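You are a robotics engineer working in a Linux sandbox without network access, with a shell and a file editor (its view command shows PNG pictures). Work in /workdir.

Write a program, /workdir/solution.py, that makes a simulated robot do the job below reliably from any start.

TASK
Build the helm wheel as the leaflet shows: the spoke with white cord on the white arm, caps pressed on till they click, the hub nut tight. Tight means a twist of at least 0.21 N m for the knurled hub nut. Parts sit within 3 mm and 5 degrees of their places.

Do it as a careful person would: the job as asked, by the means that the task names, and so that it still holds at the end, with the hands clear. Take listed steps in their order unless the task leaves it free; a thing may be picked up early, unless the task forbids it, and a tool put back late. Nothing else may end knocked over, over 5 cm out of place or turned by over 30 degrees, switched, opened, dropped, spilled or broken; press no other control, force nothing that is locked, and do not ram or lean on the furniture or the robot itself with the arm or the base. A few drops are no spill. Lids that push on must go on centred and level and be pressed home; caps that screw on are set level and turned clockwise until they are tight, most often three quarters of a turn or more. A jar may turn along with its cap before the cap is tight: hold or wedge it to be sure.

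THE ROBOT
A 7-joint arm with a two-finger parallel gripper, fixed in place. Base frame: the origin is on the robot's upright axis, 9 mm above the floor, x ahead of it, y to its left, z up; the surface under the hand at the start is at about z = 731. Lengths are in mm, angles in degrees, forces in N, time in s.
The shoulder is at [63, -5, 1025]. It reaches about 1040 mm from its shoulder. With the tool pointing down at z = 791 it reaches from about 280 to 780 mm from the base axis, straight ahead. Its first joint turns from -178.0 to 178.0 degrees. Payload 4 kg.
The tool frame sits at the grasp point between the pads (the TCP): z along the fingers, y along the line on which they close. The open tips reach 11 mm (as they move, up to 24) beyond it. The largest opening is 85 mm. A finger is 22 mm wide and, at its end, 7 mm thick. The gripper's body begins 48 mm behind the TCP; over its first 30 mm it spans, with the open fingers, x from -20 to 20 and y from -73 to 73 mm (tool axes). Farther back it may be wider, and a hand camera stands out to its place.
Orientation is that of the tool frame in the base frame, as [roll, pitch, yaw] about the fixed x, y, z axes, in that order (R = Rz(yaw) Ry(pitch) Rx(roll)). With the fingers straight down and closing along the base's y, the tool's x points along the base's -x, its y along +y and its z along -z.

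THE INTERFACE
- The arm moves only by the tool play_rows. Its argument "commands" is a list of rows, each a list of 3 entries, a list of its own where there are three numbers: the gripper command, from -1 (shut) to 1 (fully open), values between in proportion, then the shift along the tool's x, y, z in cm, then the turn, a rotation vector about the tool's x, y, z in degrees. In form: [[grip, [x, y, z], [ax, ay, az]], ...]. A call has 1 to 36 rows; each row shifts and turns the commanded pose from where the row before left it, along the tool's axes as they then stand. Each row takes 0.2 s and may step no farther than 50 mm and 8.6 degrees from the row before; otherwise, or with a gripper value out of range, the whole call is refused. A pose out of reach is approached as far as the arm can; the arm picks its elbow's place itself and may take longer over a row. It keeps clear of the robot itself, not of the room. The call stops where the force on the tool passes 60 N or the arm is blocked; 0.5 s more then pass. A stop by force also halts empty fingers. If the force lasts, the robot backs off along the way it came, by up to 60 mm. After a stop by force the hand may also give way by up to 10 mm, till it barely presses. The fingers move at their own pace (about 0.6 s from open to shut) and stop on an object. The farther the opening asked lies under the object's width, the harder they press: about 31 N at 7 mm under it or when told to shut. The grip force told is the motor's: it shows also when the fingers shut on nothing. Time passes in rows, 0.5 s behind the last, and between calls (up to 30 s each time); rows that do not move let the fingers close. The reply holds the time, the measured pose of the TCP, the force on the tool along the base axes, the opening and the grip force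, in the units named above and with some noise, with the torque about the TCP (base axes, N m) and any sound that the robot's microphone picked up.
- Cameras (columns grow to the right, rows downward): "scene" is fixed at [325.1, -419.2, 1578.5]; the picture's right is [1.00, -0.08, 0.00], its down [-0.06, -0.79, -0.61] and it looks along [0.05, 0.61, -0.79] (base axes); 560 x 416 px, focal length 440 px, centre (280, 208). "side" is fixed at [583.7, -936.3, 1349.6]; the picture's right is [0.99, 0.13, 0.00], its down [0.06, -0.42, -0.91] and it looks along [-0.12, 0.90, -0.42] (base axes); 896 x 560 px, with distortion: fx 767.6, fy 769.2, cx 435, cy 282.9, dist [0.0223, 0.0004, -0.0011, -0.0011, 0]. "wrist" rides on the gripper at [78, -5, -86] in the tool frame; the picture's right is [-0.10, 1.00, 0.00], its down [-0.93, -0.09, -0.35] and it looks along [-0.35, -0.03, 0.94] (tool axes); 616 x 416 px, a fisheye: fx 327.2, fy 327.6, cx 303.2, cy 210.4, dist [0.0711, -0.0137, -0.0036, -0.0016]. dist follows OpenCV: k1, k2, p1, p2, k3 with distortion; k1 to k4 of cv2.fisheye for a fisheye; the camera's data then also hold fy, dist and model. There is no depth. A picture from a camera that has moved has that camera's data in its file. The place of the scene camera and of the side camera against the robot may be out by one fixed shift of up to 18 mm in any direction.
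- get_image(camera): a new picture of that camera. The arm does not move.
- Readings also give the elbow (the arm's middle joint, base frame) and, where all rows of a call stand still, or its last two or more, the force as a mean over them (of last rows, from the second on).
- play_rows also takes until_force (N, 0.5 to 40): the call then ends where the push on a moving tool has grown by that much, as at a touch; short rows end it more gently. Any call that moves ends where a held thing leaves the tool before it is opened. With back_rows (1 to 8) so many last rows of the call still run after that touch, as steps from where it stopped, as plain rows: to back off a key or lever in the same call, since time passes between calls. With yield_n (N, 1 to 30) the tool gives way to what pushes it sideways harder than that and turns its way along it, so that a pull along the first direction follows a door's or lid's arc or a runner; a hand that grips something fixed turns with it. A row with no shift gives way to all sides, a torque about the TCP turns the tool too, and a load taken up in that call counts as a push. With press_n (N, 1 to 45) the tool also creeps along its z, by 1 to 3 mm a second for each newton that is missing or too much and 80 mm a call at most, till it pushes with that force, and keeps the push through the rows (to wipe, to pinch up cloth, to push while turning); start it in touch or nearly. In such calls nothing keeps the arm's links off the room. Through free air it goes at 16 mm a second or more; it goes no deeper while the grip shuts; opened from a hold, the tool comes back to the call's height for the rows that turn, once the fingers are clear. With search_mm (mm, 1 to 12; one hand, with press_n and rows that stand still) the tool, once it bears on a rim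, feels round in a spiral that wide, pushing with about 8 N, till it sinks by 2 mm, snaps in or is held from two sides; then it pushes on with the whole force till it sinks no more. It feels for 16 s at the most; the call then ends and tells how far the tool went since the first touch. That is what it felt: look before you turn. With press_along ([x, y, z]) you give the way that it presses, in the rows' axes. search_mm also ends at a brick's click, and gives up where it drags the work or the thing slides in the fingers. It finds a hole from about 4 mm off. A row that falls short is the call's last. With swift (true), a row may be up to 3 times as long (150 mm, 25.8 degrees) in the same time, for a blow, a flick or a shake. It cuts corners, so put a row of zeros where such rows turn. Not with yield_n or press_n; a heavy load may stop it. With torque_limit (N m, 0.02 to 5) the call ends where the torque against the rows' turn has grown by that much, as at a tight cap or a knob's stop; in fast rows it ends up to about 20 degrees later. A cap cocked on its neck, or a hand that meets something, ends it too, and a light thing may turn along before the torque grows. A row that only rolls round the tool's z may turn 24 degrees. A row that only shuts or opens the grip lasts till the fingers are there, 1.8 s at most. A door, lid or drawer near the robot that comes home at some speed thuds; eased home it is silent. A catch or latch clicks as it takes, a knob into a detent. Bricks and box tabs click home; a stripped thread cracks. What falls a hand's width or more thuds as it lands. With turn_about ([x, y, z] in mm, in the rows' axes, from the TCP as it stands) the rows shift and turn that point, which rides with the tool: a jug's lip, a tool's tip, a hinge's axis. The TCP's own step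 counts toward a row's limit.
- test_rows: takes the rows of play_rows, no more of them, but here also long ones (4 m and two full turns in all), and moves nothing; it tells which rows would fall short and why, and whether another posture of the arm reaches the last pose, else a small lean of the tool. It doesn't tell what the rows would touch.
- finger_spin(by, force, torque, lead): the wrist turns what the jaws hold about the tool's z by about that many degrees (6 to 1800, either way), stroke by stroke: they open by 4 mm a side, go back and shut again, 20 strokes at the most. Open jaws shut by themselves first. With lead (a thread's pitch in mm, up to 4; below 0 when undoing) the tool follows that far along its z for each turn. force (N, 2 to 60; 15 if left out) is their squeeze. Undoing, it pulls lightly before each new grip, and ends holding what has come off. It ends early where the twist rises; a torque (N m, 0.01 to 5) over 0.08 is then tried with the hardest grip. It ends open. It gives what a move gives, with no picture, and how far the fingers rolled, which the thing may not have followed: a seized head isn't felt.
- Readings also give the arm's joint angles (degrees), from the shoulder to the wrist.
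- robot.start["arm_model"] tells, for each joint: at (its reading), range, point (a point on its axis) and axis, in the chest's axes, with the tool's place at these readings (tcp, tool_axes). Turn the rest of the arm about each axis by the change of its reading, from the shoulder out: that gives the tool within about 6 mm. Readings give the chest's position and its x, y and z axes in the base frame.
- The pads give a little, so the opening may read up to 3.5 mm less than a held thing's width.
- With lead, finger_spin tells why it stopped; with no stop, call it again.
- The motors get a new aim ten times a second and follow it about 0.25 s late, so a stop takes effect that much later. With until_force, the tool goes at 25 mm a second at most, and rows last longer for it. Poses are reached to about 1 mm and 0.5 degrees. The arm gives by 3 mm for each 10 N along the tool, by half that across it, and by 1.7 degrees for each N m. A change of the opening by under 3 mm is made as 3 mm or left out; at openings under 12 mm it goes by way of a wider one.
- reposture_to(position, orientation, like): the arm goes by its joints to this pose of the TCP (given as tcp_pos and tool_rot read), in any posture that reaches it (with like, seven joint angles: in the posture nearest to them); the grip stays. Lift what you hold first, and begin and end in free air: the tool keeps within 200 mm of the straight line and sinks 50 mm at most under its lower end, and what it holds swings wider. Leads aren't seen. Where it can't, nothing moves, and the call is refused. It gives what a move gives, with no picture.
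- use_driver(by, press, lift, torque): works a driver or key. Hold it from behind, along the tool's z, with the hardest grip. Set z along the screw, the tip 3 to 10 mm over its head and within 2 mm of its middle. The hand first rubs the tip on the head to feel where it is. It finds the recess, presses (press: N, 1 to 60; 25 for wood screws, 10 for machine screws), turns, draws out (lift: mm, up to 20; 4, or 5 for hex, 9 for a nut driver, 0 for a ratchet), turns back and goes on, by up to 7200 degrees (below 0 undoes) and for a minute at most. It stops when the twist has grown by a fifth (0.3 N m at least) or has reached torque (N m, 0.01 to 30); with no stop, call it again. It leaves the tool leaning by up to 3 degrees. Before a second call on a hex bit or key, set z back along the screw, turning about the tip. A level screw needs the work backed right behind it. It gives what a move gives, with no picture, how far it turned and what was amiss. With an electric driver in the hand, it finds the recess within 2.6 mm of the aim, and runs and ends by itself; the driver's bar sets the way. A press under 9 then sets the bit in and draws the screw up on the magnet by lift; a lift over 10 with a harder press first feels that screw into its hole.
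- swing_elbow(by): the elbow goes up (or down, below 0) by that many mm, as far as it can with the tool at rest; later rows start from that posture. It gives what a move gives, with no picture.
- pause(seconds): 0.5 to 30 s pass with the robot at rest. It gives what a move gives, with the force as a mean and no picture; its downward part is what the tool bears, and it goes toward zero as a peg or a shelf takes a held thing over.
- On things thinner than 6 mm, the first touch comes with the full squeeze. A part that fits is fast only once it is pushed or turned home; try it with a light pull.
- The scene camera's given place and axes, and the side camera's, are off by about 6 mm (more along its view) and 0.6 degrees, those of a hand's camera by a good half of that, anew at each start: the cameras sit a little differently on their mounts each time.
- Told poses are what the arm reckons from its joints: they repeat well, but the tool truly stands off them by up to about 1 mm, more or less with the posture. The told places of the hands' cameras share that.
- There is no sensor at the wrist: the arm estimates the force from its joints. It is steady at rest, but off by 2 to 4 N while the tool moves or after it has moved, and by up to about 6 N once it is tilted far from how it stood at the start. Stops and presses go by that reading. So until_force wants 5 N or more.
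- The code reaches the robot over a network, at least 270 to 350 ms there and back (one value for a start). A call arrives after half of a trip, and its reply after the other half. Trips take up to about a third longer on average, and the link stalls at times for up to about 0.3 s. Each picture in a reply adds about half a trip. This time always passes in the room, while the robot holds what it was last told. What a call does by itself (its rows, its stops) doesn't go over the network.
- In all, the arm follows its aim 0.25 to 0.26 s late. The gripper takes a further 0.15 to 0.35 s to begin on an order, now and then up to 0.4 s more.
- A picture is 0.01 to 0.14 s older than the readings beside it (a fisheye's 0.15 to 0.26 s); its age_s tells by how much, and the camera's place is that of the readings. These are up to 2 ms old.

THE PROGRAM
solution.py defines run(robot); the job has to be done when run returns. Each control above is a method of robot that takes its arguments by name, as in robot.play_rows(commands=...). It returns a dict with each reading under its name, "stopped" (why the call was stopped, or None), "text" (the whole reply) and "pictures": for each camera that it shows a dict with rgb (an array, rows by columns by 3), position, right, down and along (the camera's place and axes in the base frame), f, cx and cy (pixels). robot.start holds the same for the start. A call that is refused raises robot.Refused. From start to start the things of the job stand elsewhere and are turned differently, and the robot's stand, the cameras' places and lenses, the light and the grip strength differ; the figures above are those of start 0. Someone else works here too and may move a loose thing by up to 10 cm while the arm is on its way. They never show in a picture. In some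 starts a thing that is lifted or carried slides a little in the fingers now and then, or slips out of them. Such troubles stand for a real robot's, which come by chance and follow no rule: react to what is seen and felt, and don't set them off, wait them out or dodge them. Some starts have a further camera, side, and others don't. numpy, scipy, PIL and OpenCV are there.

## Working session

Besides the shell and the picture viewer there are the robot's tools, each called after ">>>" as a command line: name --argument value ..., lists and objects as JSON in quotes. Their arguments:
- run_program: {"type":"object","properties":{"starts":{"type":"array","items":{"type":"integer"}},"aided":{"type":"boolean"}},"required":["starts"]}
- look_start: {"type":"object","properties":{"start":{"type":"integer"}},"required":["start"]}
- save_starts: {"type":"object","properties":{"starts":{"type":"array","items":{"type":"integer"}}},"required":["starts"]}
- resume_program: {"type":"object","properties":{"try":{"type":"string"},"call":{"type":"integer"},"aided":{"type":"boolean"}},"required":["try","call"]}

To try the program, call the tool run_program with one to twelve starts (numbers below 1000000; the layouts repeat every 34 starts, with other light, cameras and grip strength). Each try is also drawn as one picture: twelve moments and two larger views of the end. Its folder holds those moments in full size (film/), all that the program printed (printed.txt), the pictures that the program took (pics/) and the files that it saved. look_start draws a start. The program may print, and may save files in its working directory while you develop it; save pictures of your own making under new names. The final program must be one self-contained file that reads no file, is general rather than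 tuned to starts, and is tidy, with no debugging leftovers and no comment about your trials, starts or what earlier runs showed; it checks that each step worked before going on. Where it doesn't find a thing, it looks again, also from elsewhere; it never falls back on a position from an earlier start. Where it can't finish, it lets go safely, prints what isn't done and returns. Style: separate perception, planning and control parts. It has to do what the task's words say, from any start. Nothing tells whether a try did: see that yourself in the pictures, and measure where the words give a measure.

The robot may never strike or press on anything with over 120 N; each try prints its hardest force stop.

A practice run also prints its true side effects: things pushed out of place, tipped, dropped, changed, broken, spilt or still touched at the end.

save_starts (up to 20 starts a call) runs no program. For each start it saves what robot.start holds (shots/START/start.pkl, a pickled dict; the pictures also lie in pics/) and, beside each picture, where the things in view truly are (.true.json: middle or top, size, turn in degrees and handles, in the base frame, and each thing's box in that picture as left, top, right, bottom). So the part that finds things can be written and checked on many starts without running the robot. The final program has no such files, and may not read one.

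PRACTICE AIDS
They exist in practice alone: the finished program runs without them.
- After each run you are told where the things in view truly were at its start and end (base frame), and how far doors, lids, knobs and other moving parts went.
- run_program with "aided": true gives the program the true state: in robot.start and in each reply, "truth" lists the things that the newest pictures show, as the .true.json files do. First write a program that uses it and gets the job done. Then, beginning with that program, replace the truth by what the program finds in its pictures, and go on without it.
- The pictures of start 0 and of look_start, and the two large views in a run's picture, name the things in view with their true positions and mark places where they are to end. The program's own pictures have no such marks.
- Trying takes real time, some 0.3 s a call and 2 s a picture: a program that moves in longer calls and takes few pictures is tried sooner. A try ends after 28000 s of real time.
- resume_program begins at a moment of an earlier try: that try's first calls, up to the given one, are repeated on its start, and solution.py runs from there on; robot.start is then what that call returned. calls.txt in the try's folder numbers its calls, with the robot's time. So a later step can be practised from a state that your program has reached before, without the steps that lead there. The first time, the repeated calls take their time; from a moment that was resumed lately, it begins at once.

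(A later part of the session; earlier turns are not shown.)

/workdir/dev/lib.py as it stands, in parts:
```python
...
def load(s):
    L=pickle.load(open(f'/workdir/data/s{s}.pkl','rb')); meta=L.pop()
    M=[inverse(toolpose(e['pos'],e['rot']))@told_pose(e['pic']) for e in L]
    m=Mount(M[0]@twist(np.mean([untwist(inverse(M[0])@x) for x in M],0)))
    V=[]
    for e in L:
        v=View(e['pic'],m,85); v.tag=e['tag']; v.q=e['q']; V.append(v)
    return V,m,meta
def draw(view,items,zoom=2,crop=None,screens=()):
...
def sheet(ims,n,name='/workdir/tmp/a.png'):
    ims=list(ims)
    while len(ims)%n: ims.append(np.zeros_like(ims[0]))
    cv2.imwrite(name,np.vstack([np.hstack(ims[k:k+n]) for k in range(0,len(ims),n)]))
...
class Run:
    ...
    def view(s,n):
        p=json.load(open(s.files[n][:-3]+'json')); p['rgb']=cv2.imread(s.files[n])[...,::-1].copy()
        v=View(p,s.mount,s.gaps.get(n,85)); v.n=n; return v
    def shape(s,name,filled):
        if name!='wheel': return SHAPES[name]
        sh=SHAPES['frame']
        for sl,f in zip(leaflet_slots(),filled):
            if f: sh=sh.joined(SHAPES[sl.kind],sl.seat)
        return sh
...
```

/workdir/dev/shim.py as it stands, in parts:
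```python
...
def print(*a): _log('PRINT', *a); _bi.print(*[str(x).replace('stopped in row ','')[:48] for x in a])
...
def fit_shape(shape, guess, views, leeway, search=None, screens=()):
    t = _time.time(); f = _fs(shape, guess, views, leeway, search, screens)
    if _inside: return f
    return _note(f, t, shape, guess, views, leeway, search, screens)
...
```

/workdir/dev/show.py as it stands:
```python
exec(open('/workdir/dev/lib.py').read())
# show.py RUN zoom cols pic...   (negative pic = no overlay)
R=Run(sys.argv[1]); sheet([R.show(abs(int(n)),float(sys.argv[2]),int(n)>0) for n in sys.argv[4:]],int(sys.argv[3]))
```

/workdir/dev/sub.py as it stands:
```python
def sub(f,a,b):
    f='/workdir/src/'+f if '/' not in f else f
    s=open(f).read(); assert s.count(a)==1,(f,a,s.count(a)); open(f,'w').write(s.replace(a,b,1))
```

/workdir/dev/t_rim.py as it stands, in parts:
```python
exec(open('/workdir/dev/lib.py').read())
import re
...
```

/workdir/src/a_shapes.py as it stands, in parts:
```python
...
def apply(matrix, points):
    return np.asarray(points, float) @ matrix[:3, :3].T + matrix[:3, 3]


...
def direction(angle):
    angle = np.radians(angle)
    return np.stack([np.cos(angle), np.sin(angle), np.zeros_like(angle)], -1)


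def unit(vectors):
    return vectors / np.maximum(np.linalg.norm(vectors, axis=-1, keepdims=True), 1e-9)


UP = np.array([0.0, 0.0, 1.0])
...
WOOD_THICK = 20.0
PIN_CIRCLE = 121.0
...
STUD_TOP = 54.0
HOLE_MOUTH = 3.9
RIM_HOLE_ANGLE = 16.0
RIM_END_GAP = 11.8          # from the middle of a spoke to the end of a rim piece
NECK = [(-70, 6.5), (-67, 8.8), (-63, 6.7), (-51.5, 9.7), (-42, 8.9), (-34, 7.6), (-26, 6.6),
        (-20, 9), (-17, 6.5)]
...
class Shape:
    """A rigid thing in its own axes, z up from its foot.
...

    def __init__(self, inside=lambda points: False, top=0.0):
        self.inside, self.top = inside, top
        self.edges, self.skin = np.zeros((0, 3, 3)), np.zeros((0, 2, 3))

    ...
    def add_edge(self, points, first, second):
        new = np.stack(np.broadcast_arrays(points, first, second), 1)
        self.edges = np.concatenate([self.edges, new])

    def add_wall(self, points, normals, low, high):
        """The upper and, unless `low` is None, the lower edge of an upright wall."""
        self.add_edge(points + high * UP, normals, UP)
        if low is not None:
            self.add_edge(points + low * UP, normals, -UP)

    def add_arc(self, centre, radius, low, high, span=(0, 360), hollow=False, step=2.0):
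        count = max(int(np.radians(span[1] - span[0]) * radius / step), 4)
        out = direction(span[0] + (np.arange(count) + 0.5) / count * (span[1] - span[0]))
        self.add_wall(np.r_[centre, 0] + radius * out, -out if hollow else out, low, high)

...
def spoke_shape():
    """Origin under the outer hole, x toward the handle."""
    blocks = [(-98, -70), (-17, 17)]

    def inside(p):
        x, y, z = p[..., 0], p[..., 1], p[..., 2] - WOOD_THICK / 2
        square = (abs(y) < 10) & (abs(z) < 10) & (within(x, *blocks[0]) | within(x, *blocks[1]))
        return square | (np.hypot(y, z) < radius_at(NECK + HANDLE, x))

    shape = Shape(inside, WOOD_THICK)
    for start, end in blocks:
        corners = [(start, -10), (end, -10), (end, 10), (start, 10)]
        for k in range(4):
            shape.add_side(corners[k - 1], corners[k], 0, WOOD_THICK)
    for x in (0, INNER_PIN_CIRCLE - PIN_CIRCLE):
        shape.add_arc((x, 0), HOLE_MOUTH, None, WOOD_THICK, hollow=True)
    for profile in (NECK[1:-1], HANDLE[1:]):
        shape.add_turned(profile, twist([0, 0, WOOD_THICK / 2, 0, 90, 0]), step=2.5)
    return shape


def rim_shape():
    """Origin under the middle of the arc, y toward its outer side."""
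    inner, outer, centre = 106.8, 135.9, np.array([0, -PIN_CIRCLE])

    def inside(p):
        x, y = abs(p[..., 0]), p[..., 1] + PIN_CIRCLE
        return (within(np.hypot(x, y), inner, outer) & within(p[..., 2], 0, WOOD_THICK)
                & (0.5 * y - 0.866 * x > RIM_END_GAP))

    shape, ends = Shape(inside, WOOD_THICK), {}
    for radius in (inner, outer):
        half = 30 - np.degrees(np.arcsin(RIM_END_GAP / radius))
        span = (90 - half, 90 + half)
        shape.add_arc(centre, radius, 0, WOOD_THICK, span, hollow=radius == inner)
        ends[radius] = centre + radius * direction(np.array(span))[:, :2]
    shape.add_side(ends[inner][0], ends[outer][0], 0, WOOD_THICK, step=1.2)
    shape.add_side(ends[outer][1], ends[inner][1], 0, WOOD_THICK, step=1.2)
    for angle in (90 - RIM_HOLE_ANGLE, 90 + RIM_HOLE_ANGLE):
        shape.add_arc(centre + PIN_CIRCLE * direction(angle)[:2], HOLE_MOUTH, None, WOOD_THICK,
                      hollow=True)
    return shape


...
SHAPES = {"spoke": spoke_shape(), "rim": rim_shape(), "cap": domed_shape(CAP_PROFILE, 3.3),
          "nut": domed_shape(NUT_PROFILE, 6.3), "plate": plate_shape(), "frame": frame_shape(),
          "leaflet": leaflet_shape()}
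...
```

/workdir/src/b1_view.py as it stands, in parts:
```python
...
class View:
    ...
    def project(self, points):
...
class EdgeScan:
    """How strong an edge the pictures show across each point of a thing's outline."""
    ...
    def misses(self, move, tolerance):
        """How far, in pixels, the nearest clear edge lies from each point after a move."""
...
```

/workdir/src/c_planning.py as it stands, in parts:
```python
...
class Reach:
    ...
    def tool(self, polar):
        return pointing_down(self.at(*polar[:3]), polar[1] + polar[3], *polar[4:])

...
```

```bash
cd /workdir && sed -i 's/(\.\*?)\\\]/([^]]*)\\]/g; s/\\\] M\\\[/\\].*? M\\[/' dev/t_rim.py && python3 dev/t_rim.py 010 rim | sed 's/_start//; s/  */ /g; s/\[ /[/g'; grep -h press_n runs/010_start{21,3}/out.txt | cut -c1-520 | sed -E 's/ q\[[^]]*\]//'
```

```text
0 6 1 u pic 59 z 0.3 est [-0.46 -0.67 -0.15] slid [-0.07 -0.65 -1.16 -0.11] blind [0.14 0.03 -0.09] q 0.89 0.85 F [-1. -1. 1.] My -0.17 cam-1 hx-1
0 1 1 u pic 62 z -0.1 est [-1.09 0.02 0.03] slid [-0.69 0.03 -1.72 0.3 ] blind [-1.43 0.39 0.53] q 0.90 0.80 F [-1. -2. 2.] My 0.08 cam-1 hx-1
0 4 1 u pic 65 z -0.6 est [0.38 0.05 0.14] slid [0.38 0.05 -0.29 0.14] blind [0.61 -0.62 -0.87] q 0.65 0.88 F [1. -0. 9.] My -0.10 cam+1 hx-2
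0 2 1 u pic 74 z 18.0 est [-0.58 0.35 0.25] slid [-0.27 0.19 -1.35 0.15] blind [-0.62 0.53 0.23] q 0.87 0.89 F [-0. -0. 1.] My -0.10 cam-1 hx0
0 2 2 p pic 75 z -0.1 est [-0.08 -0.23 -0.23] slid [-0.08 -0.23 0.53 -0.23] blind [-0.6 -0.26 0.12] q 0.72 0.94 F [-1. 0. 1.] My -0.17 cam-1 hx-0
0 3 1 u pic 78 z 0.7 est [1.17 0.55 -0.08] slid [1.17 0.55 0. -0.08] blind [0.76 0.35 -0.37] q 0.58 0.94 F [-2. -2. 8.] My 0.13 cam+1 hx-0
0 5 1 u pic 81 z 18.9 est [0.25 -0.4 0.12] slid [0.19 -0.41 0.09 0.12] blind [-0.54 -0.87 -1.13] q 0.88 0.89 F [1. 0. 1.] My 0.14 cam+1 hx-3
0 5 2 p pic 82 z 0.3 est [2.01 0.15 -0.14] slid [1.43 0.08 0.51 0.13] blind [0.98 -0.26 -0.66] q 0.78 0.89 F [1. -1. 1.] My 0.40 cam+1 hx-2
1 4 1 u pic 65 z 0.4 est [-0.26 -0.54 0.01] slid [1.19 -0.94 -2.5 0.95] blind [0.4 -0.7 -0.11] q 0.90 0.79 F [-1. -2. 1.] My 0.13 cam-1 hx-1
1 3 1 u pic 74 z 14.4 est [-1.19 -0.24 0.05] slid [-0.8 -0.26 -0.45 0.15] blind [0.45 -0.57 -0.1 ] q 0.91 0.90 F [-2. -3. 1.] My -0.03 cam-1 hx-0
1 3 2 u pic 75 z 0.3 est [-0.92 -0.01 -0.05] slid [-0.92 -0.01 0.13 -0.05] blind [-0.76 -0.2 -0.03] q 0.70 0.91 F [-0. -2. 1.] My -0.29 cam-1 hx-1
1 2 1 u pic 78 z 18.0 est [0.83 -0.65 -0.34] slid [-0.44 -0.63 4.04 -0.06] blind [2.31 -0.68 -0.38] q 0.89 0.82 F [1. -1. 0.] My -0.17 cam+1 hx-1
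1 2 2 p pic 79 z -2.2 est [-3.92 -0.48 -0.22] slid [-3.92 -0.48 2.92 -0.22] blind [1.71 -0.2 -1.03] q 0.67 0.85 F [3. 2. 2.] My 0.27 cam+1 hx-5
1 6 1 u pic 82 z 0.7 est [0.27 -0.24 0.47] slid [-0.58 -0.28 1.02 0.04] blind [0.65 0.25 -0.6 ] q 0.91 0.90 F [-1. -3. 8.] My 0.37 cam+1 hx-0
1 1 1 u pic 85 z 0.8 est [0.51 0.04 0.05] slid [0.39 0.09 -0.01 -0.11] blind [-1.45 0.49 -0.81] q 0.95 0.94 F [3. 1. 2.] My 0.32 cam+1 hx-2
1 5 1 u pic 88 z 18.2 est [-1.48 0.68 0.06] slid [-1.71 0.73 1.01 0.09] blind [1.1 -0.1 0.98] q 0.97 0.95 F [-2. 0. 0.] My -0.19 cam-1 hx-9
1 5 2 p pic 89 z 11.7 est [-2.26 0.39 0.17] slid [-2.02 0.35 -3.93 0.14] blind [-0.26 -0.44 0.98] q 0.93 0.94 F [-4. -0. 0.] My -0.24 cam-1 hx-9
1 5 3 p pic 90 z 1.3 est [-1.91 0.11 0.03] slid [-0.89 -0.03 0.51 -0.24] blind [0.53 -1.63 0.73] q 0.84 0.93 F [-3. 0. 2.] My -0.37 cam-1 hx-9
start14 2 1 u pic 42 z 0.3 est [-0.45 -0.31 0.1 ] slid [-0.59 -0.1 1.55 -0.11] blind [-0.01 -0.19 0.51] q 0.88 0.83 F [2. -2. 9.] My -0.14 cam-1 hx1
start14 1 1 u pic 45 z 0.4 est [0.52 0.26 0.07] slid [0.13 0.03 0.22 0.26] blind [-0.01 -0.21 -0.02] q 0.80 0.85 F [1. 1. 1.] My 0.13 cam+1 hx0
start14 6 1 u pic 48 z 18.4 est [1.34 -0.14 0.08] slid [-0.02 -0.3 2.11 -0.92] blind [0.07 -0.29 -0.7 ] q 0.80 0.78 F [1. 0. 1.] My -0.21 cam+1 hx-0
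start14 6 2 u pic 49 z 0.2 est [1.17 -0.62 -0.05] slid [0.3 -0.99 3.38 -0.2 ] blind [0.83 -1.03 -0.18] q 0.78 0.83 F [-2. 2. 8.] My -0.48 cam+1 hx-1
start14 4 1 u pic 52 z -0.4 est [-0.29 -0.52 -0.46] slid [-0.01 -0.49 -0.2 -0.29] blind [-0.69 0.23 0.09] q 0.89 0.92 F [-0. -5. 8.] My 0.10 cam-1 hx1
start14 5 1 u pic 55 z 1.3 est [0.85 0.06 0.02] slid [1.03 0.12 -2.14 -0.06] blind [-0.54 0.03 -0.07] q 0.92 0.91 F [-1. -2. 10.] My 0.09 cam+1 hx-14
start14 3 1 u pic 58 z 0.5 est [0.36 -0.63 -0.16] slid [0.41 -0.62 -0.01 -0.11] blind [3.32 -0.91 -0.89] q 0.95 0.96 F [2. -1. 10.] My -0.28 cam-1 hx12
start21 5 1 u pic 52 z 0.5 est [0.85 -0.26 0.27] slid [0.56 -0.25 0.04 0.11] blind [0.64 -0.07 -0.01] q 0.82 0.90 F [-1. -1. 2.] My -0.09 cam+1 hx1
start21 2 1 u pic 55 z 14.5 est [-0.55 -0.27 -0.08] slid [0.88 -0.64 -2.58 0.33] blind [-0.73 -0.62 0.88] q 0.84 0.74 F [-0. 2. 2.] My 0.07 cam-1 hx-2
start21 2 2 u pic 56 z -0.9 est [-0.19 -0.02 0.01] slid [-0.19 -0.02 -0.08 0.01] blind [-0.9 -0.39 0.34] q 0.54 0.90 F [2. 1. 6.] My -0.04 cam-1 hx-3
start21 6 1 u pic 59 z 17.8 est [1.12 -0.34 -0.11] slid [0.31 -0.4 1.42 -0.47] blind [0.86 -0.27 -0.88] q 0.85 0.83 F [-1. -0. -1.] My -0.36 cam+1 hx0
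start21 6 2 u pic 60 z -0.1 est [1.12 -0.49 0.18] slid [0.56 -0.77 3.36 0.28] blind [1.17 -0.55 0.21] q 0.73 0.84 F [-1. -1. 2.] My -0.06 cam+1 hx-0
start21 1 1 u pic 63 z 19.6 est [-0.48 -0.09 0.02] slid [-5.13 -0.38 0.46 0.38] blind [-1.25 -0.65 0.24] q 0.78 0.82 F [-2. 1. 3.] My -0.11 cam+1 hx1
start21 1 2 u pic 64 z -0.0 est [1.13 -0.69 0.07] slid [-0.31 -0.59 -0.06 0.17] blind [0.35 -0.51 -0.11] q 0.85 0.81 F [2. 2. 8.] My -0.00 cam+1 hx1
start21 4 1 u pic 67 z 19.6 est [-0.3 0.33 -0.26] slid [-0.84 0.15 2.71 -0.67] blind [-0.79 0.37 -0.22] q 0.77 0.80 F [2. -2. 3.] My 0.27 cam+1 hx-1
start21 4 2 u pic 68 z 0.5 est [0.38 0.25 0.24] slid [-0.01 -0.1 2.8 -0.81] blind [1.4 0.2 -0.33] q 0.67 0.78 F [1. -3. 6.] My 0.09 cam+1 hx-1
start21 3 1 u pic 71 z -0.7 est [-0.84 0.1 0.17] slid [-0.84 0.1 0.09 0.17] blind [0.66 0.23 1.73] q 0.77 0.91 F [-0. -1. 2.] My -0.25 cam-1 hx-4
start22 1 1 u pic 42 z 0.5 est [-0.5 -0.02 -0.25] slid [0.2 0.01 -0.4 0.02] blind [-0.05 0.14 0.47] q 0.90 0.87 F [-0. -1. 4.] My 0.27 cam-1 hx0
start22 4 1 u pic 45 z 17.7 est [0.92 -0.18 0.31] slid [0.57 -0.33 1.55 0.02] blind [0.73 -0.56 -0.52] q 0.86 0.76 F [4. -0. -1.] My 0.14 cam+1 hx-0
start22 4 2 p pic 46 z -2.1 est [1.53 -1.13 0.84] slid [1.53 -1.13 -0.11 0.84] blind [1.79 -0.79 0.68] q 0.69 0.87 F [2. 3. 6.] My 0.18 cam+1 hx-1
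start22 6 1 u pic 49 z 18.4 est [-0.11 0.71 -0.23] slid [-4.16 0.36 -3.15 1.66] blind [0.31 -0.13 1.96] q 0.81 0.78 F [-0. 1. 0.] My 0.04 cam-1 hx-3
start22 6 2 u pic 50 z -0.2 est [-1. -0.42 -0.05] slid [-5.6 -0.99 -1.57 1.23] blind [-0.17 -0.52 1.7 ] q 0.71 0.68 F [-1. 0. 9.] My 0.34 cam-1 hx-2
start22 5 1 u pic 53 z 18.8 est [-0.14 0.14 -0.01] slid [-0.38 -0.01 2.47 -0.19] blind [-1.5 -0.23 0.06] q 0.90 0.84 F [-0. -0. 3.] My -0.22 cam+1 hx0
start22 5 2 u pic 54 z 0.2 est [0.32 -0.19 0.22] slid [0.35 -0.15 2.73 -0.74] blind [0.52 -0.21 -0.41] q 0.79 0.88 F [-1. 1. 2.] My -0.21 cam+1 hx-0
start22 3 1 u pic 57 z 17.9 est [0.62 0.1 -0.19] slid [0.19 0.01 1.87 -0.57] blind [-0.1 0.78 -0.05] q 0.84 0.81 F [-1. 0. 2.] My -0.11 cam+1 hx-0
start22 3 2 p pic 58 z -0.1 est [-0.9 1.4 0.53] slid [-1.76 1.38 0.85 -0.04] blind [-1.36 1.48 0.29] q 0.78 0.89 F [-0. -2. 3.] My -0.06 cam+1 hx0
start22 2 1 u pic 61 z 0.5 est [-0.59 -0.12 -0.04] slid [-0.14 -0.26 -0.39 -0.35] blind [-3.1 -0.23 0.51] q 0.85 0.90 F [-1. -1. 7.] My 0.34 cam-1 hx0
3 1 1 u pic 58 z -0.3 est [-0.39 -0.74 -0.18] slid [-0.12 -0.73 -0.43 -0.14] blind [-1.29 -0.24 0.47] q 0.92 0.86 F [3. -0. 6.] My -0.28 cam-1 hx-0
3 4 1 u pic 61 z 0.3 est [0.23 0.08 0.18] slid [0.35 0.1 0.1 0.2 ] blind [0.05 0.38 -0.1 ] q 0.88 0.92 F [-1. -4. 1.] My -0.04 cam+1 hx-0
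3 5 1 u pic 64 z 17.8 est [0.52 -0.5 -0.22] slid [0.57 -0.66 0.7 0.11] blind [0.64 -0.94 -0.03] q 0.87 0.85 F [-1. 0. -3.] My -0.04 cam+1 hx-0
3 5 2 u pic 65 z 0.9 est [0.54 -0.53 0.17] slid [0.54 -0.53 -0.37 0.17] blind [0.99 -1.01 -0.04] q 0.61 0.89 F [-1. 2. 6.] My -0.11 cam+1 hx-0
3 6 1 u pic 68 z 16.0 est [-0.87 -0.49 -0.13] slid [-0.69 -0.5 -1.05 0.02] blind [-0.53 -0.41 0.04] q 0.85 0.81 F [-3. 1. -1.] My -0.03 cam-1 hx-1
3 6 2 p pic 69 z -0.7 est [8.15 5.45 -0.88] slid [8.15 5.45 1.33 -0.88] blind [8.16 5.46 -0.65] q 0.58 0.93 F [-2. 9. 9.] My 0.27 cam-1 hx-1
3 3 1 u pic 86 z 19.0 est [-0.05 0.51 0.07] slid [0.23 0.62 0.21 0.16] blind [-0.2 0.35 -0.07] q 0.90 0.89 F [-0. -1. -1.] My -0.07 cam+1 hx-1
3 3 2 p pic 87 z 0.1 est [0.78 0.45 -0.59] slid [0.64 0.35 0.36 -0.47] blind [0.86 0.1 -0.59] q 0.76 0.85 F [0. -2. 0.] My -0.07 cam+1 hx-1
3 2 1 u pic 90 z 18.8 est [-0.37 -0.49 -0.01] slid [-0.16 -0.48 -0.64 -0.15] blind [-0.62 -1.33 -0.65] q 0.83 0.88 F [0. -0. -1.] My 0.04 cam+1 hx14
3 2 2 u pic 91 z 2.8 est [-1.17 0.39 0.02] slid [-0.64 0.26 -0.9 -0.32] blind [-1.39 -0.86 -0.72] q 0.79 0.88 F [-0. -1. -0.] My -0.12 cam+1 hx14
4 1 1 u pic 52 z 0.7 est [0.08 0.08 0.03] slid [-0.2 0.08 0.37 0.07] blind [0.01 0.23 -0.48] q 0.86 0.85 F [-2. 1. 5.] My -0.03 cam+1 hx-0
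4 4 1 u pic 55 z 0.1 est [-0.35 -0.3 -0.14] slid [-0.07 -0.46 -0.34 -0.26] blind [-0.36 -0.22 0.32] q 0.83 0.85 F [3. -2. 5.] My 0.12 cam-1 hx-1
4 2 1 u pic 58 z -0.3 est [0.41 -0.12 -0.19] slid [0.4 -0.17 0.19 -0.17] blind [0.69 -0.23 0.35] q 0.84 0.88 F [1. 1. 8.] My -0.11 cam+1 hx-0
4 3 1 u pic 61 z -0.3 est [-0.47 -0.96 -0.1 ] slid [0.16 -1.12 -0.3 -0.16] blind [0.44 -0.81 0.58] q 0.82 0.85 F [1. 1. 8.] My 0.37 cam-1 hx-1
4 6 1 u pic 64 z 18.5 est [0.53 0.2 -0.25] slid [-0.05 0.05 0.65 -0.36] blind [0.23 0.53 -0.17] q 0.84 0.86 F [-1. 0. 1.] My -0.23 cam+1 hx0
4 6 2 u pic 65 z -0.0 est [0.21 -0.29 0.12] slid [0.21 -0.29 -0.5 0.12] blind [0.78 0.15 -0. ] q 0.73 0.89 F [-3. -2. 4.] My -0.49 cam+1 hx-0
4 5 1 u pic 68 z 19.8 est [-0.71 0.91 -0.01] slid [-0.64 0.56 -2.28 -0.47] blind [2.81 0.8 0.26] q 0.76 0.81 F [-1. -1. -0.] My 0.02 cam-1 hx-3
4 5 2 u pic 69 z 0.3 est [-0.4 0.2 0.24] slid [-6.72 -0.76 -2.43 1.82] blind [-0.97 -0.19 2.2 ] q 0.86 0.73 F [-1. -4. 5.] My -0.16 cam-1 hx-6
9 2 1 u pic 53 z -0.2 est [0.27 -0.26 -0.1 ] slid [0.61 -0.3 -0.77 0.06] blind [0.05 -0.06 -0.62] q 0.86 0.86 F [-1. 1. 1.] My 0.12 cam-1 hx2
9 5 1 u pic 56 z 0.2 est [0.41 -0.03 0.16] slid [0.39 -0.03 0.56 0.16] blind [0.72 -0.04 -0.03] q 0.88 0.91 F [1. -2. 8.] My 0.16 cam+1 hx-0
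9 3 1 u pic 59 z -0.1 est [0.01 -0.1 -0.14] slid [0.49 -0.12 -0.94 0.1 ] blind [-0.99 0.39 0.27] q 0.89 0.81 F [1. 1. 6.] My 0.19 cam-1 hx1
9 6 1 u pic 62 z 0.7 est [0.15 0.03 0.05] slid [0.06 0.01 -0.15 0.05] blind [-0.25 -0.3 0.15] q 0.86 0.86 F [2. -3. 2.] My -0.08 cam+1 hx-1
9 1 1 u pic 65 z 0.3 est [-0.06 -0.32 -0.12] slid [0.29 -0.34 -0.57 -0.03] blind [0.54 -0.6 0.56] q 0.83 0.84 F [-2. -2. 2.] My -0.16 cam-1 hx-1
9 4 1 u pic 68 z 0.2 est [0.1 0.31 0.01] slid [1.5 0.42 -0.3 -0.28] blind [-0.14 0.62 0.21] q 0.81 0.76 F [1. -1. 8.] My -0.06 cam+1 hx0
#380 play_rows press_n=10 search_mm=4 press_along=[-0.08019892432885893 0.0017397064510980048 0.9967773602755823] n=3 g=0 d=[0.0 0.0 0.0] | t785.4 [378.9 281.7 763.1] [179.7 -5.9 -5.8] F[1.2 -8.8 9.3] mean force: [0.85 -1.55 5.93] M[-0.07 -0.26 -0.09] gap31.0 gf37.8 the tool went since the first touch: [-9.2 -4.9 -4.7] 
#473 play_rows press_n=10 search_mm=4 press_along=[0.006981260297961551 0.003490566350510936 0.9999695385116512] n=3 g=0 d=[0.0 0.0 0.0] | t969.0 [411.0 521.1 765.5] [-179.7 -0.8 -7.5] F[-0.2 -2.3 0.0] mean force: [0.16 -3.61 4.59] M[-0.15 -0.05 0.2] gap31.0 gf36.9 the tool went since the first touch: [-0.2 -0.1 -18.4] stopped in row 3: it sank and bears again or is held from two sides; the commanded pose is now the measured one | STOP stopped in row 3: it sank and bears agai
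```

```bash
cd /workdir && python3 dev/show.py 010_start3 1.5 2 68 69 70 -70
```

```text
(no output)
```

View /workdir/tmp/a.png

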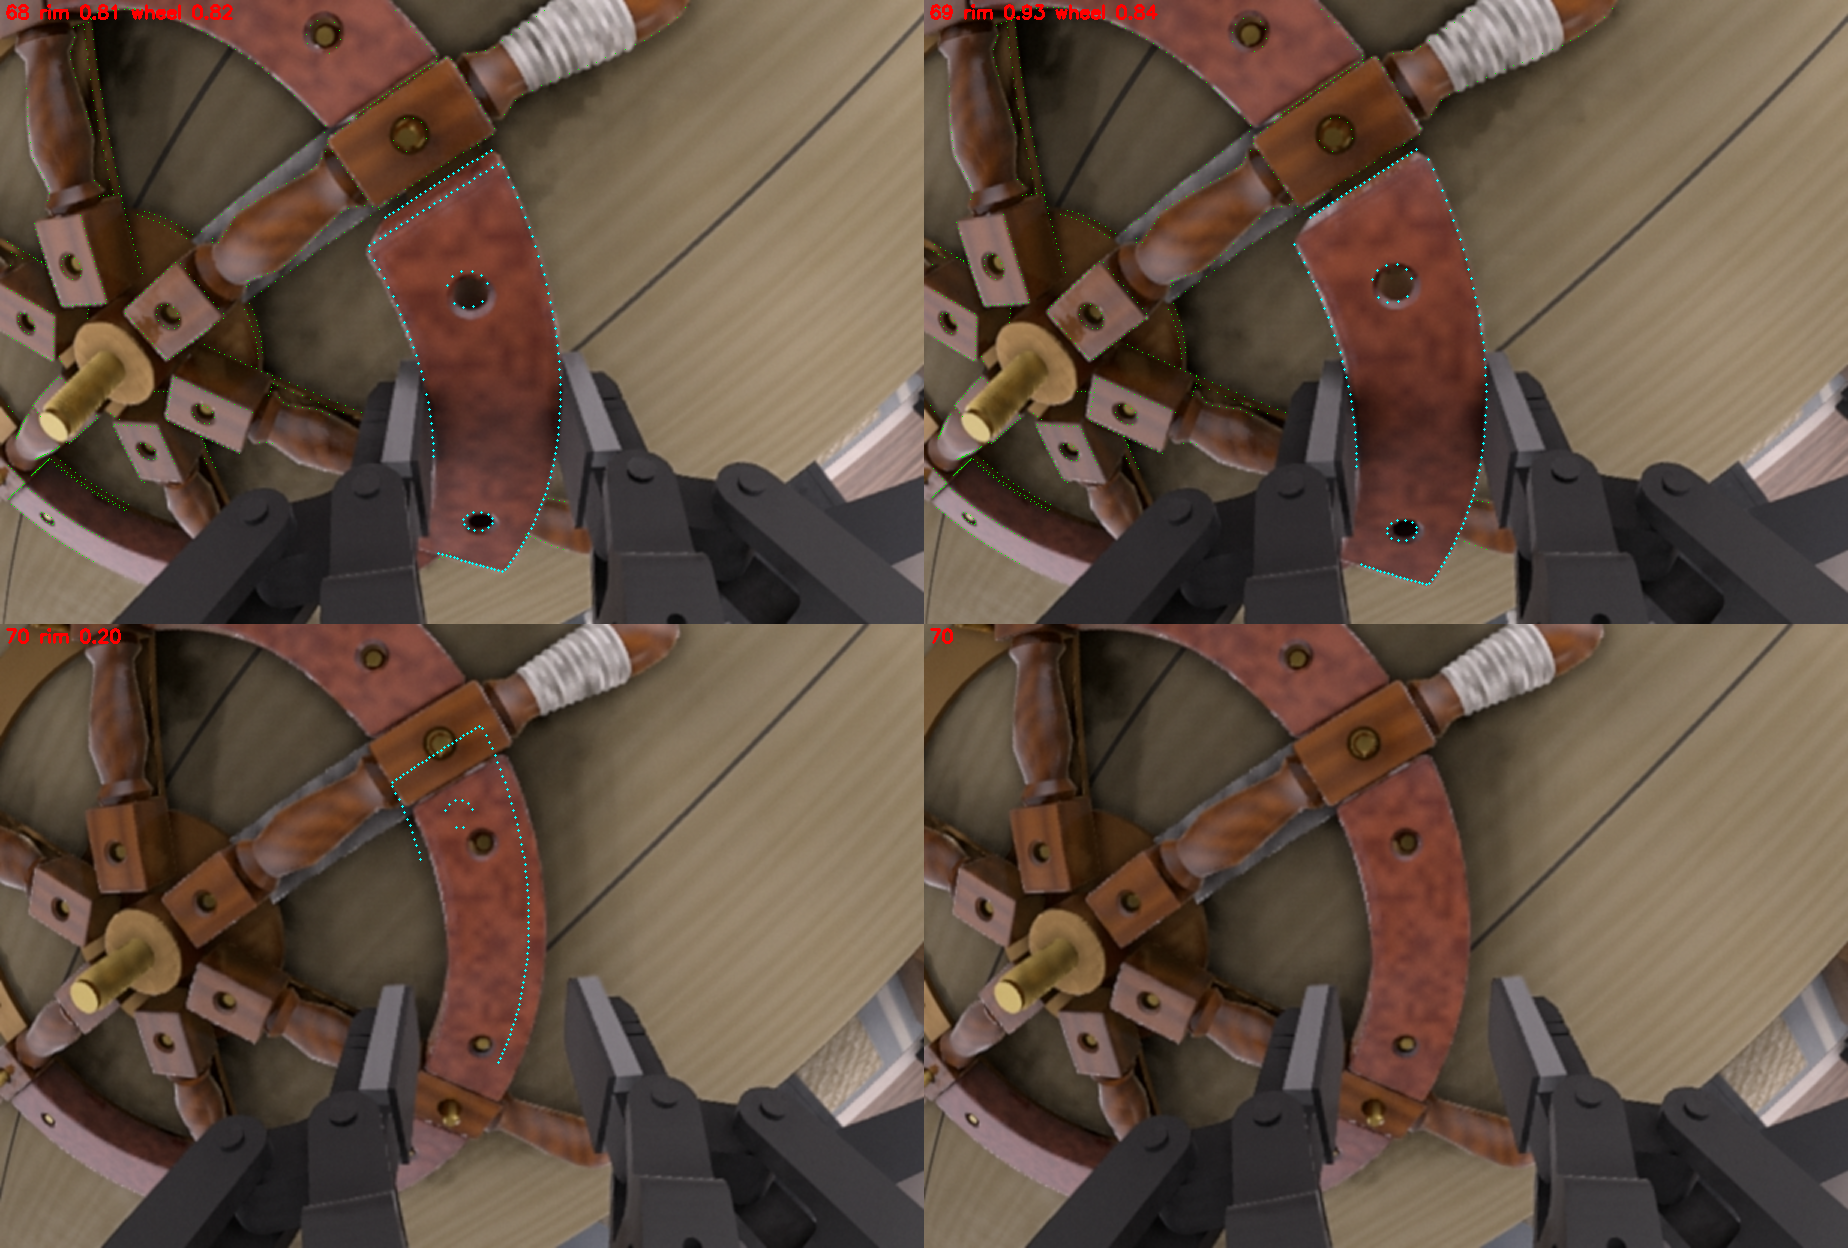

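```bash
cd /workdir && cat > dev/t_rim2.py <<'EOF'
exec(open('/workdir/dev/lib.py').read())
ims=[]
for run,pics in (('010_start21',[52,63,67]),('010_start22',[42,49,53]),('010_start4',[68]),('010_start9',[56])):
    R=Run(run)
    for pic in pics:
        a,b,w=[r for r in R.fits if r['pics']==[pic]][-3:]; v=R.view(pic)
        im=draw(v,[(SHAPES['rim'],a['place'],(255,255,0))],zoom=3.5)
        c=(v.project(apply(a['place'],[[33*np.sign(a['place'][:3,0]@v.tool[:3,0])*1.25,-7,20]]))[0]+.5)*3.5
        im=cv2.getRectSubPix(im,(440,440),(float(c[0]),float(c[1]))); cv2.putText(im,run[4:]+' %d'%pic,(5,18),0,.6,(0,0,255),2); ims.append(im)
sheet(ims,4)
EOF
python3 dev/t_rim2.py
```

```text
(no output)
```

View /workdir/tmp/a.png

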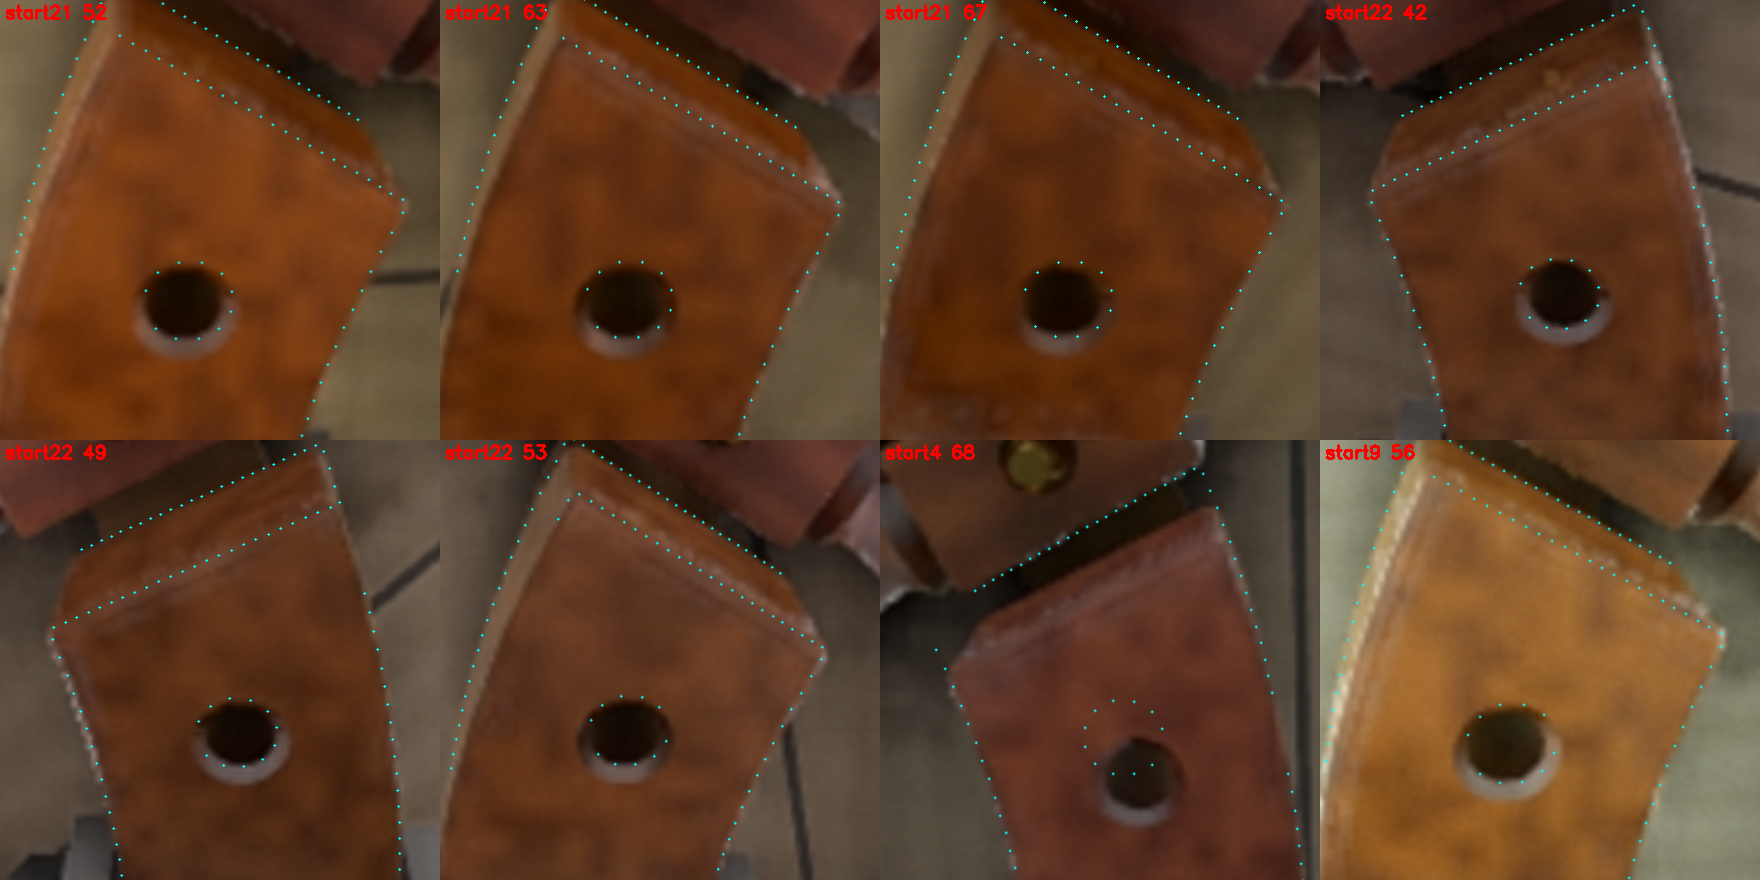

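```bash
cd /workdir && python3 - <<'EOF'
exec(open('dev/sub.py').read())
sub('a_shapes.py','''    def __init__(self, inside=lambda points: False, top=0.0):
        self.inside, self.top = inside, top
''','''    def __init__(self, inside=lambda points: False, top=0.0, bevel=0.0):
        self.inside, self.top, self.bevel = inside, top, bevel
''')
sub('a_shapes.py','''        self.add_edge(points + high * UP, normals, UP)
        if low is not None:
            self.add_edge(points + low * UP, normals, -UP)
''','''        for height, face in ((high, UP), (low, -UP))[:1 if low is None else 2]:
            corner, between = points + height * UP, unit(normals + face)
            if self.bevel:
                self.add_edge(corner - self.bevel * face, normals, between)
                self.add_edge(corner - self.bevel * normals, between, face)
            else:
                self.add_edge(corner, normals, face)

    def add_hole(self, centre):
        """The dark bore under a countersunk hole."""
        out = direction(np.arange(0, 360, 15.0))
        self.add_edge(np.r_[centre, WOOD_THICK - COUNTERSINK] + BORE * out, -out, UP)
''')
sub('a_shapes.py','HOLE_MOUTH = 3.9\n','BORE, COUNTERSINK = 3.4, 1.3\n')
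sub('a_shapes.py','shape.add_arc((x, 0), HOLE_MOUTH, None, WOOD_THICK, hollow=True)','shape.add_hole((x, 0))')
sub('a_shapes.py','''        shape.add_arc(centre + PIN_CIRCLE * direction(angle)[:2], HOLE_MOUTH, None, WOOD_THICK,
                      hollow=True)
''','''        shape.add_hole(centre + PIN_CIRCLE * direction(angle)[:2])
''')
sub('a_shapes.py','inner, outer, centre = 106.8, 135.9, np','inner, outer, centre = RIM_IN, RIM_OUT, np')
sub('a_shapes.py','shape, ends = Shape(inside, WOOD_THICK), {}','shape, ends = Shape(inside, WOOD_THICK, RIM_BEVEL), {}')
sub('a_shapes.py','RIM_HOLE_ANGLE = 16.0\n','RIM_HOLE_ANGLE = 16.0\nRIM_IN, RIM_OUT, RIM_BEVEL = 106.3, 136.0, 0.8\n')
EOF
cat > dev/t_model.py <<'EOF'
exec(open('/workdir/dev/lib.py').read())
import re
def collect(kind,pat='010'):
    out=[]
    for d in sorted(glob.glob(f'/workdir/runs/{pat}*')):
        R=Run(d.split('/')[-1]); seen=set()
        for l in open(d+'/out.txt'):
            m=re.match(r'== (\w+)',l)
            if m: ctx=m[1]; n=0
            m=re.match(r'   fit (\w+) pic (\d+) q ([\d.]+)',l)
            if m and m[1]==kind and ctx in('pick','seat') and n==0:
                n+=1; pic=int(m[2]); r=[r for r in R.fits if r['pics']==[pic] and r['shape']==kind][0]
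                if r['q']>.8:
                    v=R.view(pic); v.f=v.rgb.astype(np.float32); out.append([ctx,v,r['place'],d[-7:]])
    return out
def goodness(shape,data,lee):
    g=[]
    for e in data:
        f=fit_shape(shape,e[2],[e[1]],lee); s=EdgeScan(shape,f.place,[e[1]],(),5)
        g.append(np.mean(np.exp(-.5*(s.misses(np.zeros(6),1)/.6)**2)))
    return np.mean(g)
def descend(make,data,steps,lee,rounds=2):
    G=globals()
    for _ in range(rounds):
        for name,h in steps.items():
            x0=G[name]; xs=x0+h*np.array([-2,-1,0,1,2]); ys=[]
            for x in xs: G[name]=x; ys.append(goodness(make(),data,lee))
            c=np.polyfit(xs-x0,ys,2); G[name]=float(x0+np.clip(-c[1]/2/c[0],-2*h,2*h)) if c[0]<0 else float(xs[np.argmax(ys)])
            print(name,'%.2f'%G[name],np.round(ys,3).tolist(),flush=True)
if __name__=='__main__':
    data=collect('rim')[::3]; print(len(data),sum(e[0]=='seat' for e in data))
    descend(rim_shape,data,dict(BORE=.15,COUNTERSINK=.4,RIM_END_GAP=.4,RIM_IN=.2,RIM_OUT=.2,RIM_BEVEL=.35,RIM_HOLE_ANGLE=.12),(2,1,0.5,0,0,1))
EOF
time python3 dev/t_model.py; python3 -c "
import json,glob
for t in json.load(open(glob.glob('/workdir/shots/0/**/*scene*.true.json',recursive=True)[0]))[:20]: print({k:v for k,v in t.items() if k!='box'})" | cut -c1-200 | sort -u -k2,3
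```

```text
32 14
BORE 3.24 [0.642, 0.645, 0.643, 0.637, 0.637]
COUNTERSINK 2.10 [0.637, 0.65, 0.646, 0.645, 0.665]
RIM_END_GAP 11.07 [0.688, 0.683, 0.665, 0.625, 0.578]
RIM_IN 106.70 [0.666, 0.68, 0.689, 0.707, 0.719]
RIM_OUT 135.79 [0.718, 0.723, 0.719, 0.706, 0.691]
RIM_BEVEL 1.04 [0.707, 0.717, 0.723, 0.725, 0.72]
RIM_HOLE_ANGLE 15.76 [0.729, 0.725, 0.724, 0.722, 0.718]
BORE 3.54 [0.707, 0.717, 0.729, 0.742, 0.75]
COUNTERSINK 2.90 [0.706, 0.723, 0.75, 0.784, 0.784]
RIM_END_GAP 11.32 [0.695, 0.746, 0.784, 0.787, 0.76]
RIM_IN 106.71 [0.759, 0.778, 0.791, 0.784, 0.761]
RIM_OUT 135.81 [0.768, 0.786, 0.791, 0.784, 0.772]
RIM_BEVEL 0.78 [0.788, 0.792, 0.791, 0.783, 0.775]
RIM_HOLE_ANGLE 15.76 [0.793, 0.793, 0.793, 0.793, 0.793]
real	0m26.674s
user	0m25.508s
sys	0m0.317s
Traceback (most recent call last):
  File "<string>", line 3, in <module>
    for t in json.load(open(glob.glob('/workdir/shots/0/**/*scene*.true.json',recursive=True)[0]))[:20]: print({k:v for k,v in t.items() if k!='box'})
             ~~~~~~~~~~~~~~~~~~~~~~~~~~~~~~~~~~~~~~~~~~~~~~~~~~~~~~~~~~~~~~~~~~~~~~~~~~~~~~~~~~~~~^^^^^
KeyError: slice(None, 20, None)
```

```bash
cd /workdir && cat > tmp/t.py <<'EOF'
__name__='x'
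exec(open('/workdir/dev/t_model.py').read())
BORE,COUNTERSINK,RIM_END_GAP,RIM_IN,RIM_OUT,RIM_BEVEL,RIM_HOLE_ANGLE=3.54,2.7,11.3,106.7,135.8,.8,15.85
data=collect('rim')[1::2]
descend(rim_shape,data,dict(BORE=.1,COUNTERSINK=.3,RIM_HOLE_ANGLE=.15,RIM_END_GAP=.25,RIM_IN=.15,RIM_OUT=.15,RIM_BEVEL=.3),(2,1,0.5,0,0,1),3)
sh=rim_shape(); ims=[]
for e in [e for e in data if e[0]=='seat'][::5][:4]:
    f=fit_shape(sh,e[2],[e[1]],(2,1,.5,0,0,1)); ims.append(draw(e[1],[(sh,f.place,(255,255,0))],zoom=3,crop=(480,920)))
sheet(ims,4)
print(open(glob.glob('/workdir/shots/0/**/*scene*.true.json',recursive=True)[0]).read().replace('\n','').replace('  ','')[:1500])
EOF
python3 tmp/t.py
```

```text
BORE 3.34 [0.787, 0.787, 0.787, 0.787, 0.787]
COUNTERSINK 2.95 [0.736, 0.778, 0.787, 0.787, 0.787]
RIM_HOLE_ANGLE 15.55 [0.787, 0.787, 0.787, 0.787, 0.787]
RIM_END_GAP 11.33 [0.758, 0.78, 0.787, 0.781, 0.764]
RIM_IN 106.71 [0.764, 0.781, 0.786, 0.783, 0.768]
RIM_OUT 135.79 [0.776, 0.784, 0.786, 0.784, 0.775]
RIM_BEVEL 0.53 [0.786, 0.788, 0.786, 0.783, 0.775]
BORE 3.14 [0.788, 0.788, 0.788, 0.788, 0.788]
COUNTERSINK 3.16 [0.768, 0.788, 0.788, 0.788, 0.788]
RIM_HOLE_ANGLE 15.55 [0.788, 0.788, 0.788, 0.788, 0.788]
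RIM_END_GAP 11.41 [0.745, 0.778, 0.788, 0.785, 0.769]
RIM_IN 106.74 [0.763, 0.78, 0.789, 0.785, 0.771]
RIM_OUT 135.77 [0.778, 0.786, 0.79, 0.785, 0.774]
RIM_BEVEL 0.46 [0.784, 0.789, 0.789, 0.786, 0.781]
BORE 3.14 [0.79, 0.79, 0.79, 0.79, 0.79]
COUNTERSINK 3.35 [0.79, 0.79, 0.79, 0.79, 0.79]
RIM_HOLE_ANGLE 15.57 [0.79, 0.79, 0.79, 0.79, 0.79]
RIM_END_GAP 11.47 [0.754, 0.781, 0.79, 0.785, 0.769]
RIM_IN 106.76 [0.764, 0.781, 0.79, 0.785, 0.769]
RIM_OUT 135.76 [0.777, 0.786, 0.79, 0.786, 0.775]
RIM_BEVEL 0.34 [0.786, 0.79, 0.79, 0.787, 0.78]
{"time_s": 0.0, "things": [{"name": "wheel frame", "centre": [349.0, 392.0, 758.0], "size": [267.0, 263.0, 54.0], "yaw": -40.0, "tilt": 0, "foot_top_z": [731.0, 785.0], "box": [210, 116, 312, 195]}, {"name": "king spoke", "centre": [351.0, 667.0, 741.0], "size": [178.0, 20.0, 20.0], "yaw": -134.0, "tilt": 0, "foot_top_z": [731.0, 751.0], "box": [235, 70, 278, 103]}, {"name": "spoke", "centre": [51.0, 482.0, 741.0], "size": [178.0, 20.0, 20.0], "yaw": -66.0, "tilt": 0, "foot_top_z": [731.0, 751.0], "box": [136, 112, 161, 158]}, {"name": "spoke", "centre": [427.0, 89.0, 741.0], "size": [178.0, 20.0, 20.0], "yaw": -62.0, "tilt": 0, "foot_top_z": [731.0, 751.0], "box": [278, 218, 329, 282]}, {"name": "spoke", "centre": [141.0, 550.0, 741.0], "size": [178.0, 20.0, 20.0], "yaw": -42.0, "tilt": 0, "foot_top_z": [731.0, 751.0], "box": [158, 100, 207, 132]}, {"name": "spoke", "centre": [145.0, 665.0, 741.0], "size": [178.0, 20.0, 20.0], "yaw": -68.0, "tilt": 0, "foot_top_z": [731.0, 751.0], "box": [173, 71, 199, 110]}, {"name": "spoke", "centre": [330.0, 782.0, 741.0], "size": [178.0, 20.0, 20.0], "yaw": -174.0, "tilt": 0, "foot_top_z": [731.0, 751.0], "box": [219, 57, 276, 70]}, {"name": "rim piece", "centre": [295.0, 157.0, 741.0], "size": [117.0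, 39.0, 20.0], "yaw": -40.0, "tilt": 0, "foot_top_z": [731.0, 751.0], "box": [222, 212, 265, 246]}, {"name": "rim piece", "centre": [119.0, 470.0, 741.0], "size": [117.0, 39.0, 20.0], "yaw": -66.0, "tilt": 0, "foot_top_z": [731.0, 751.0], "b
```

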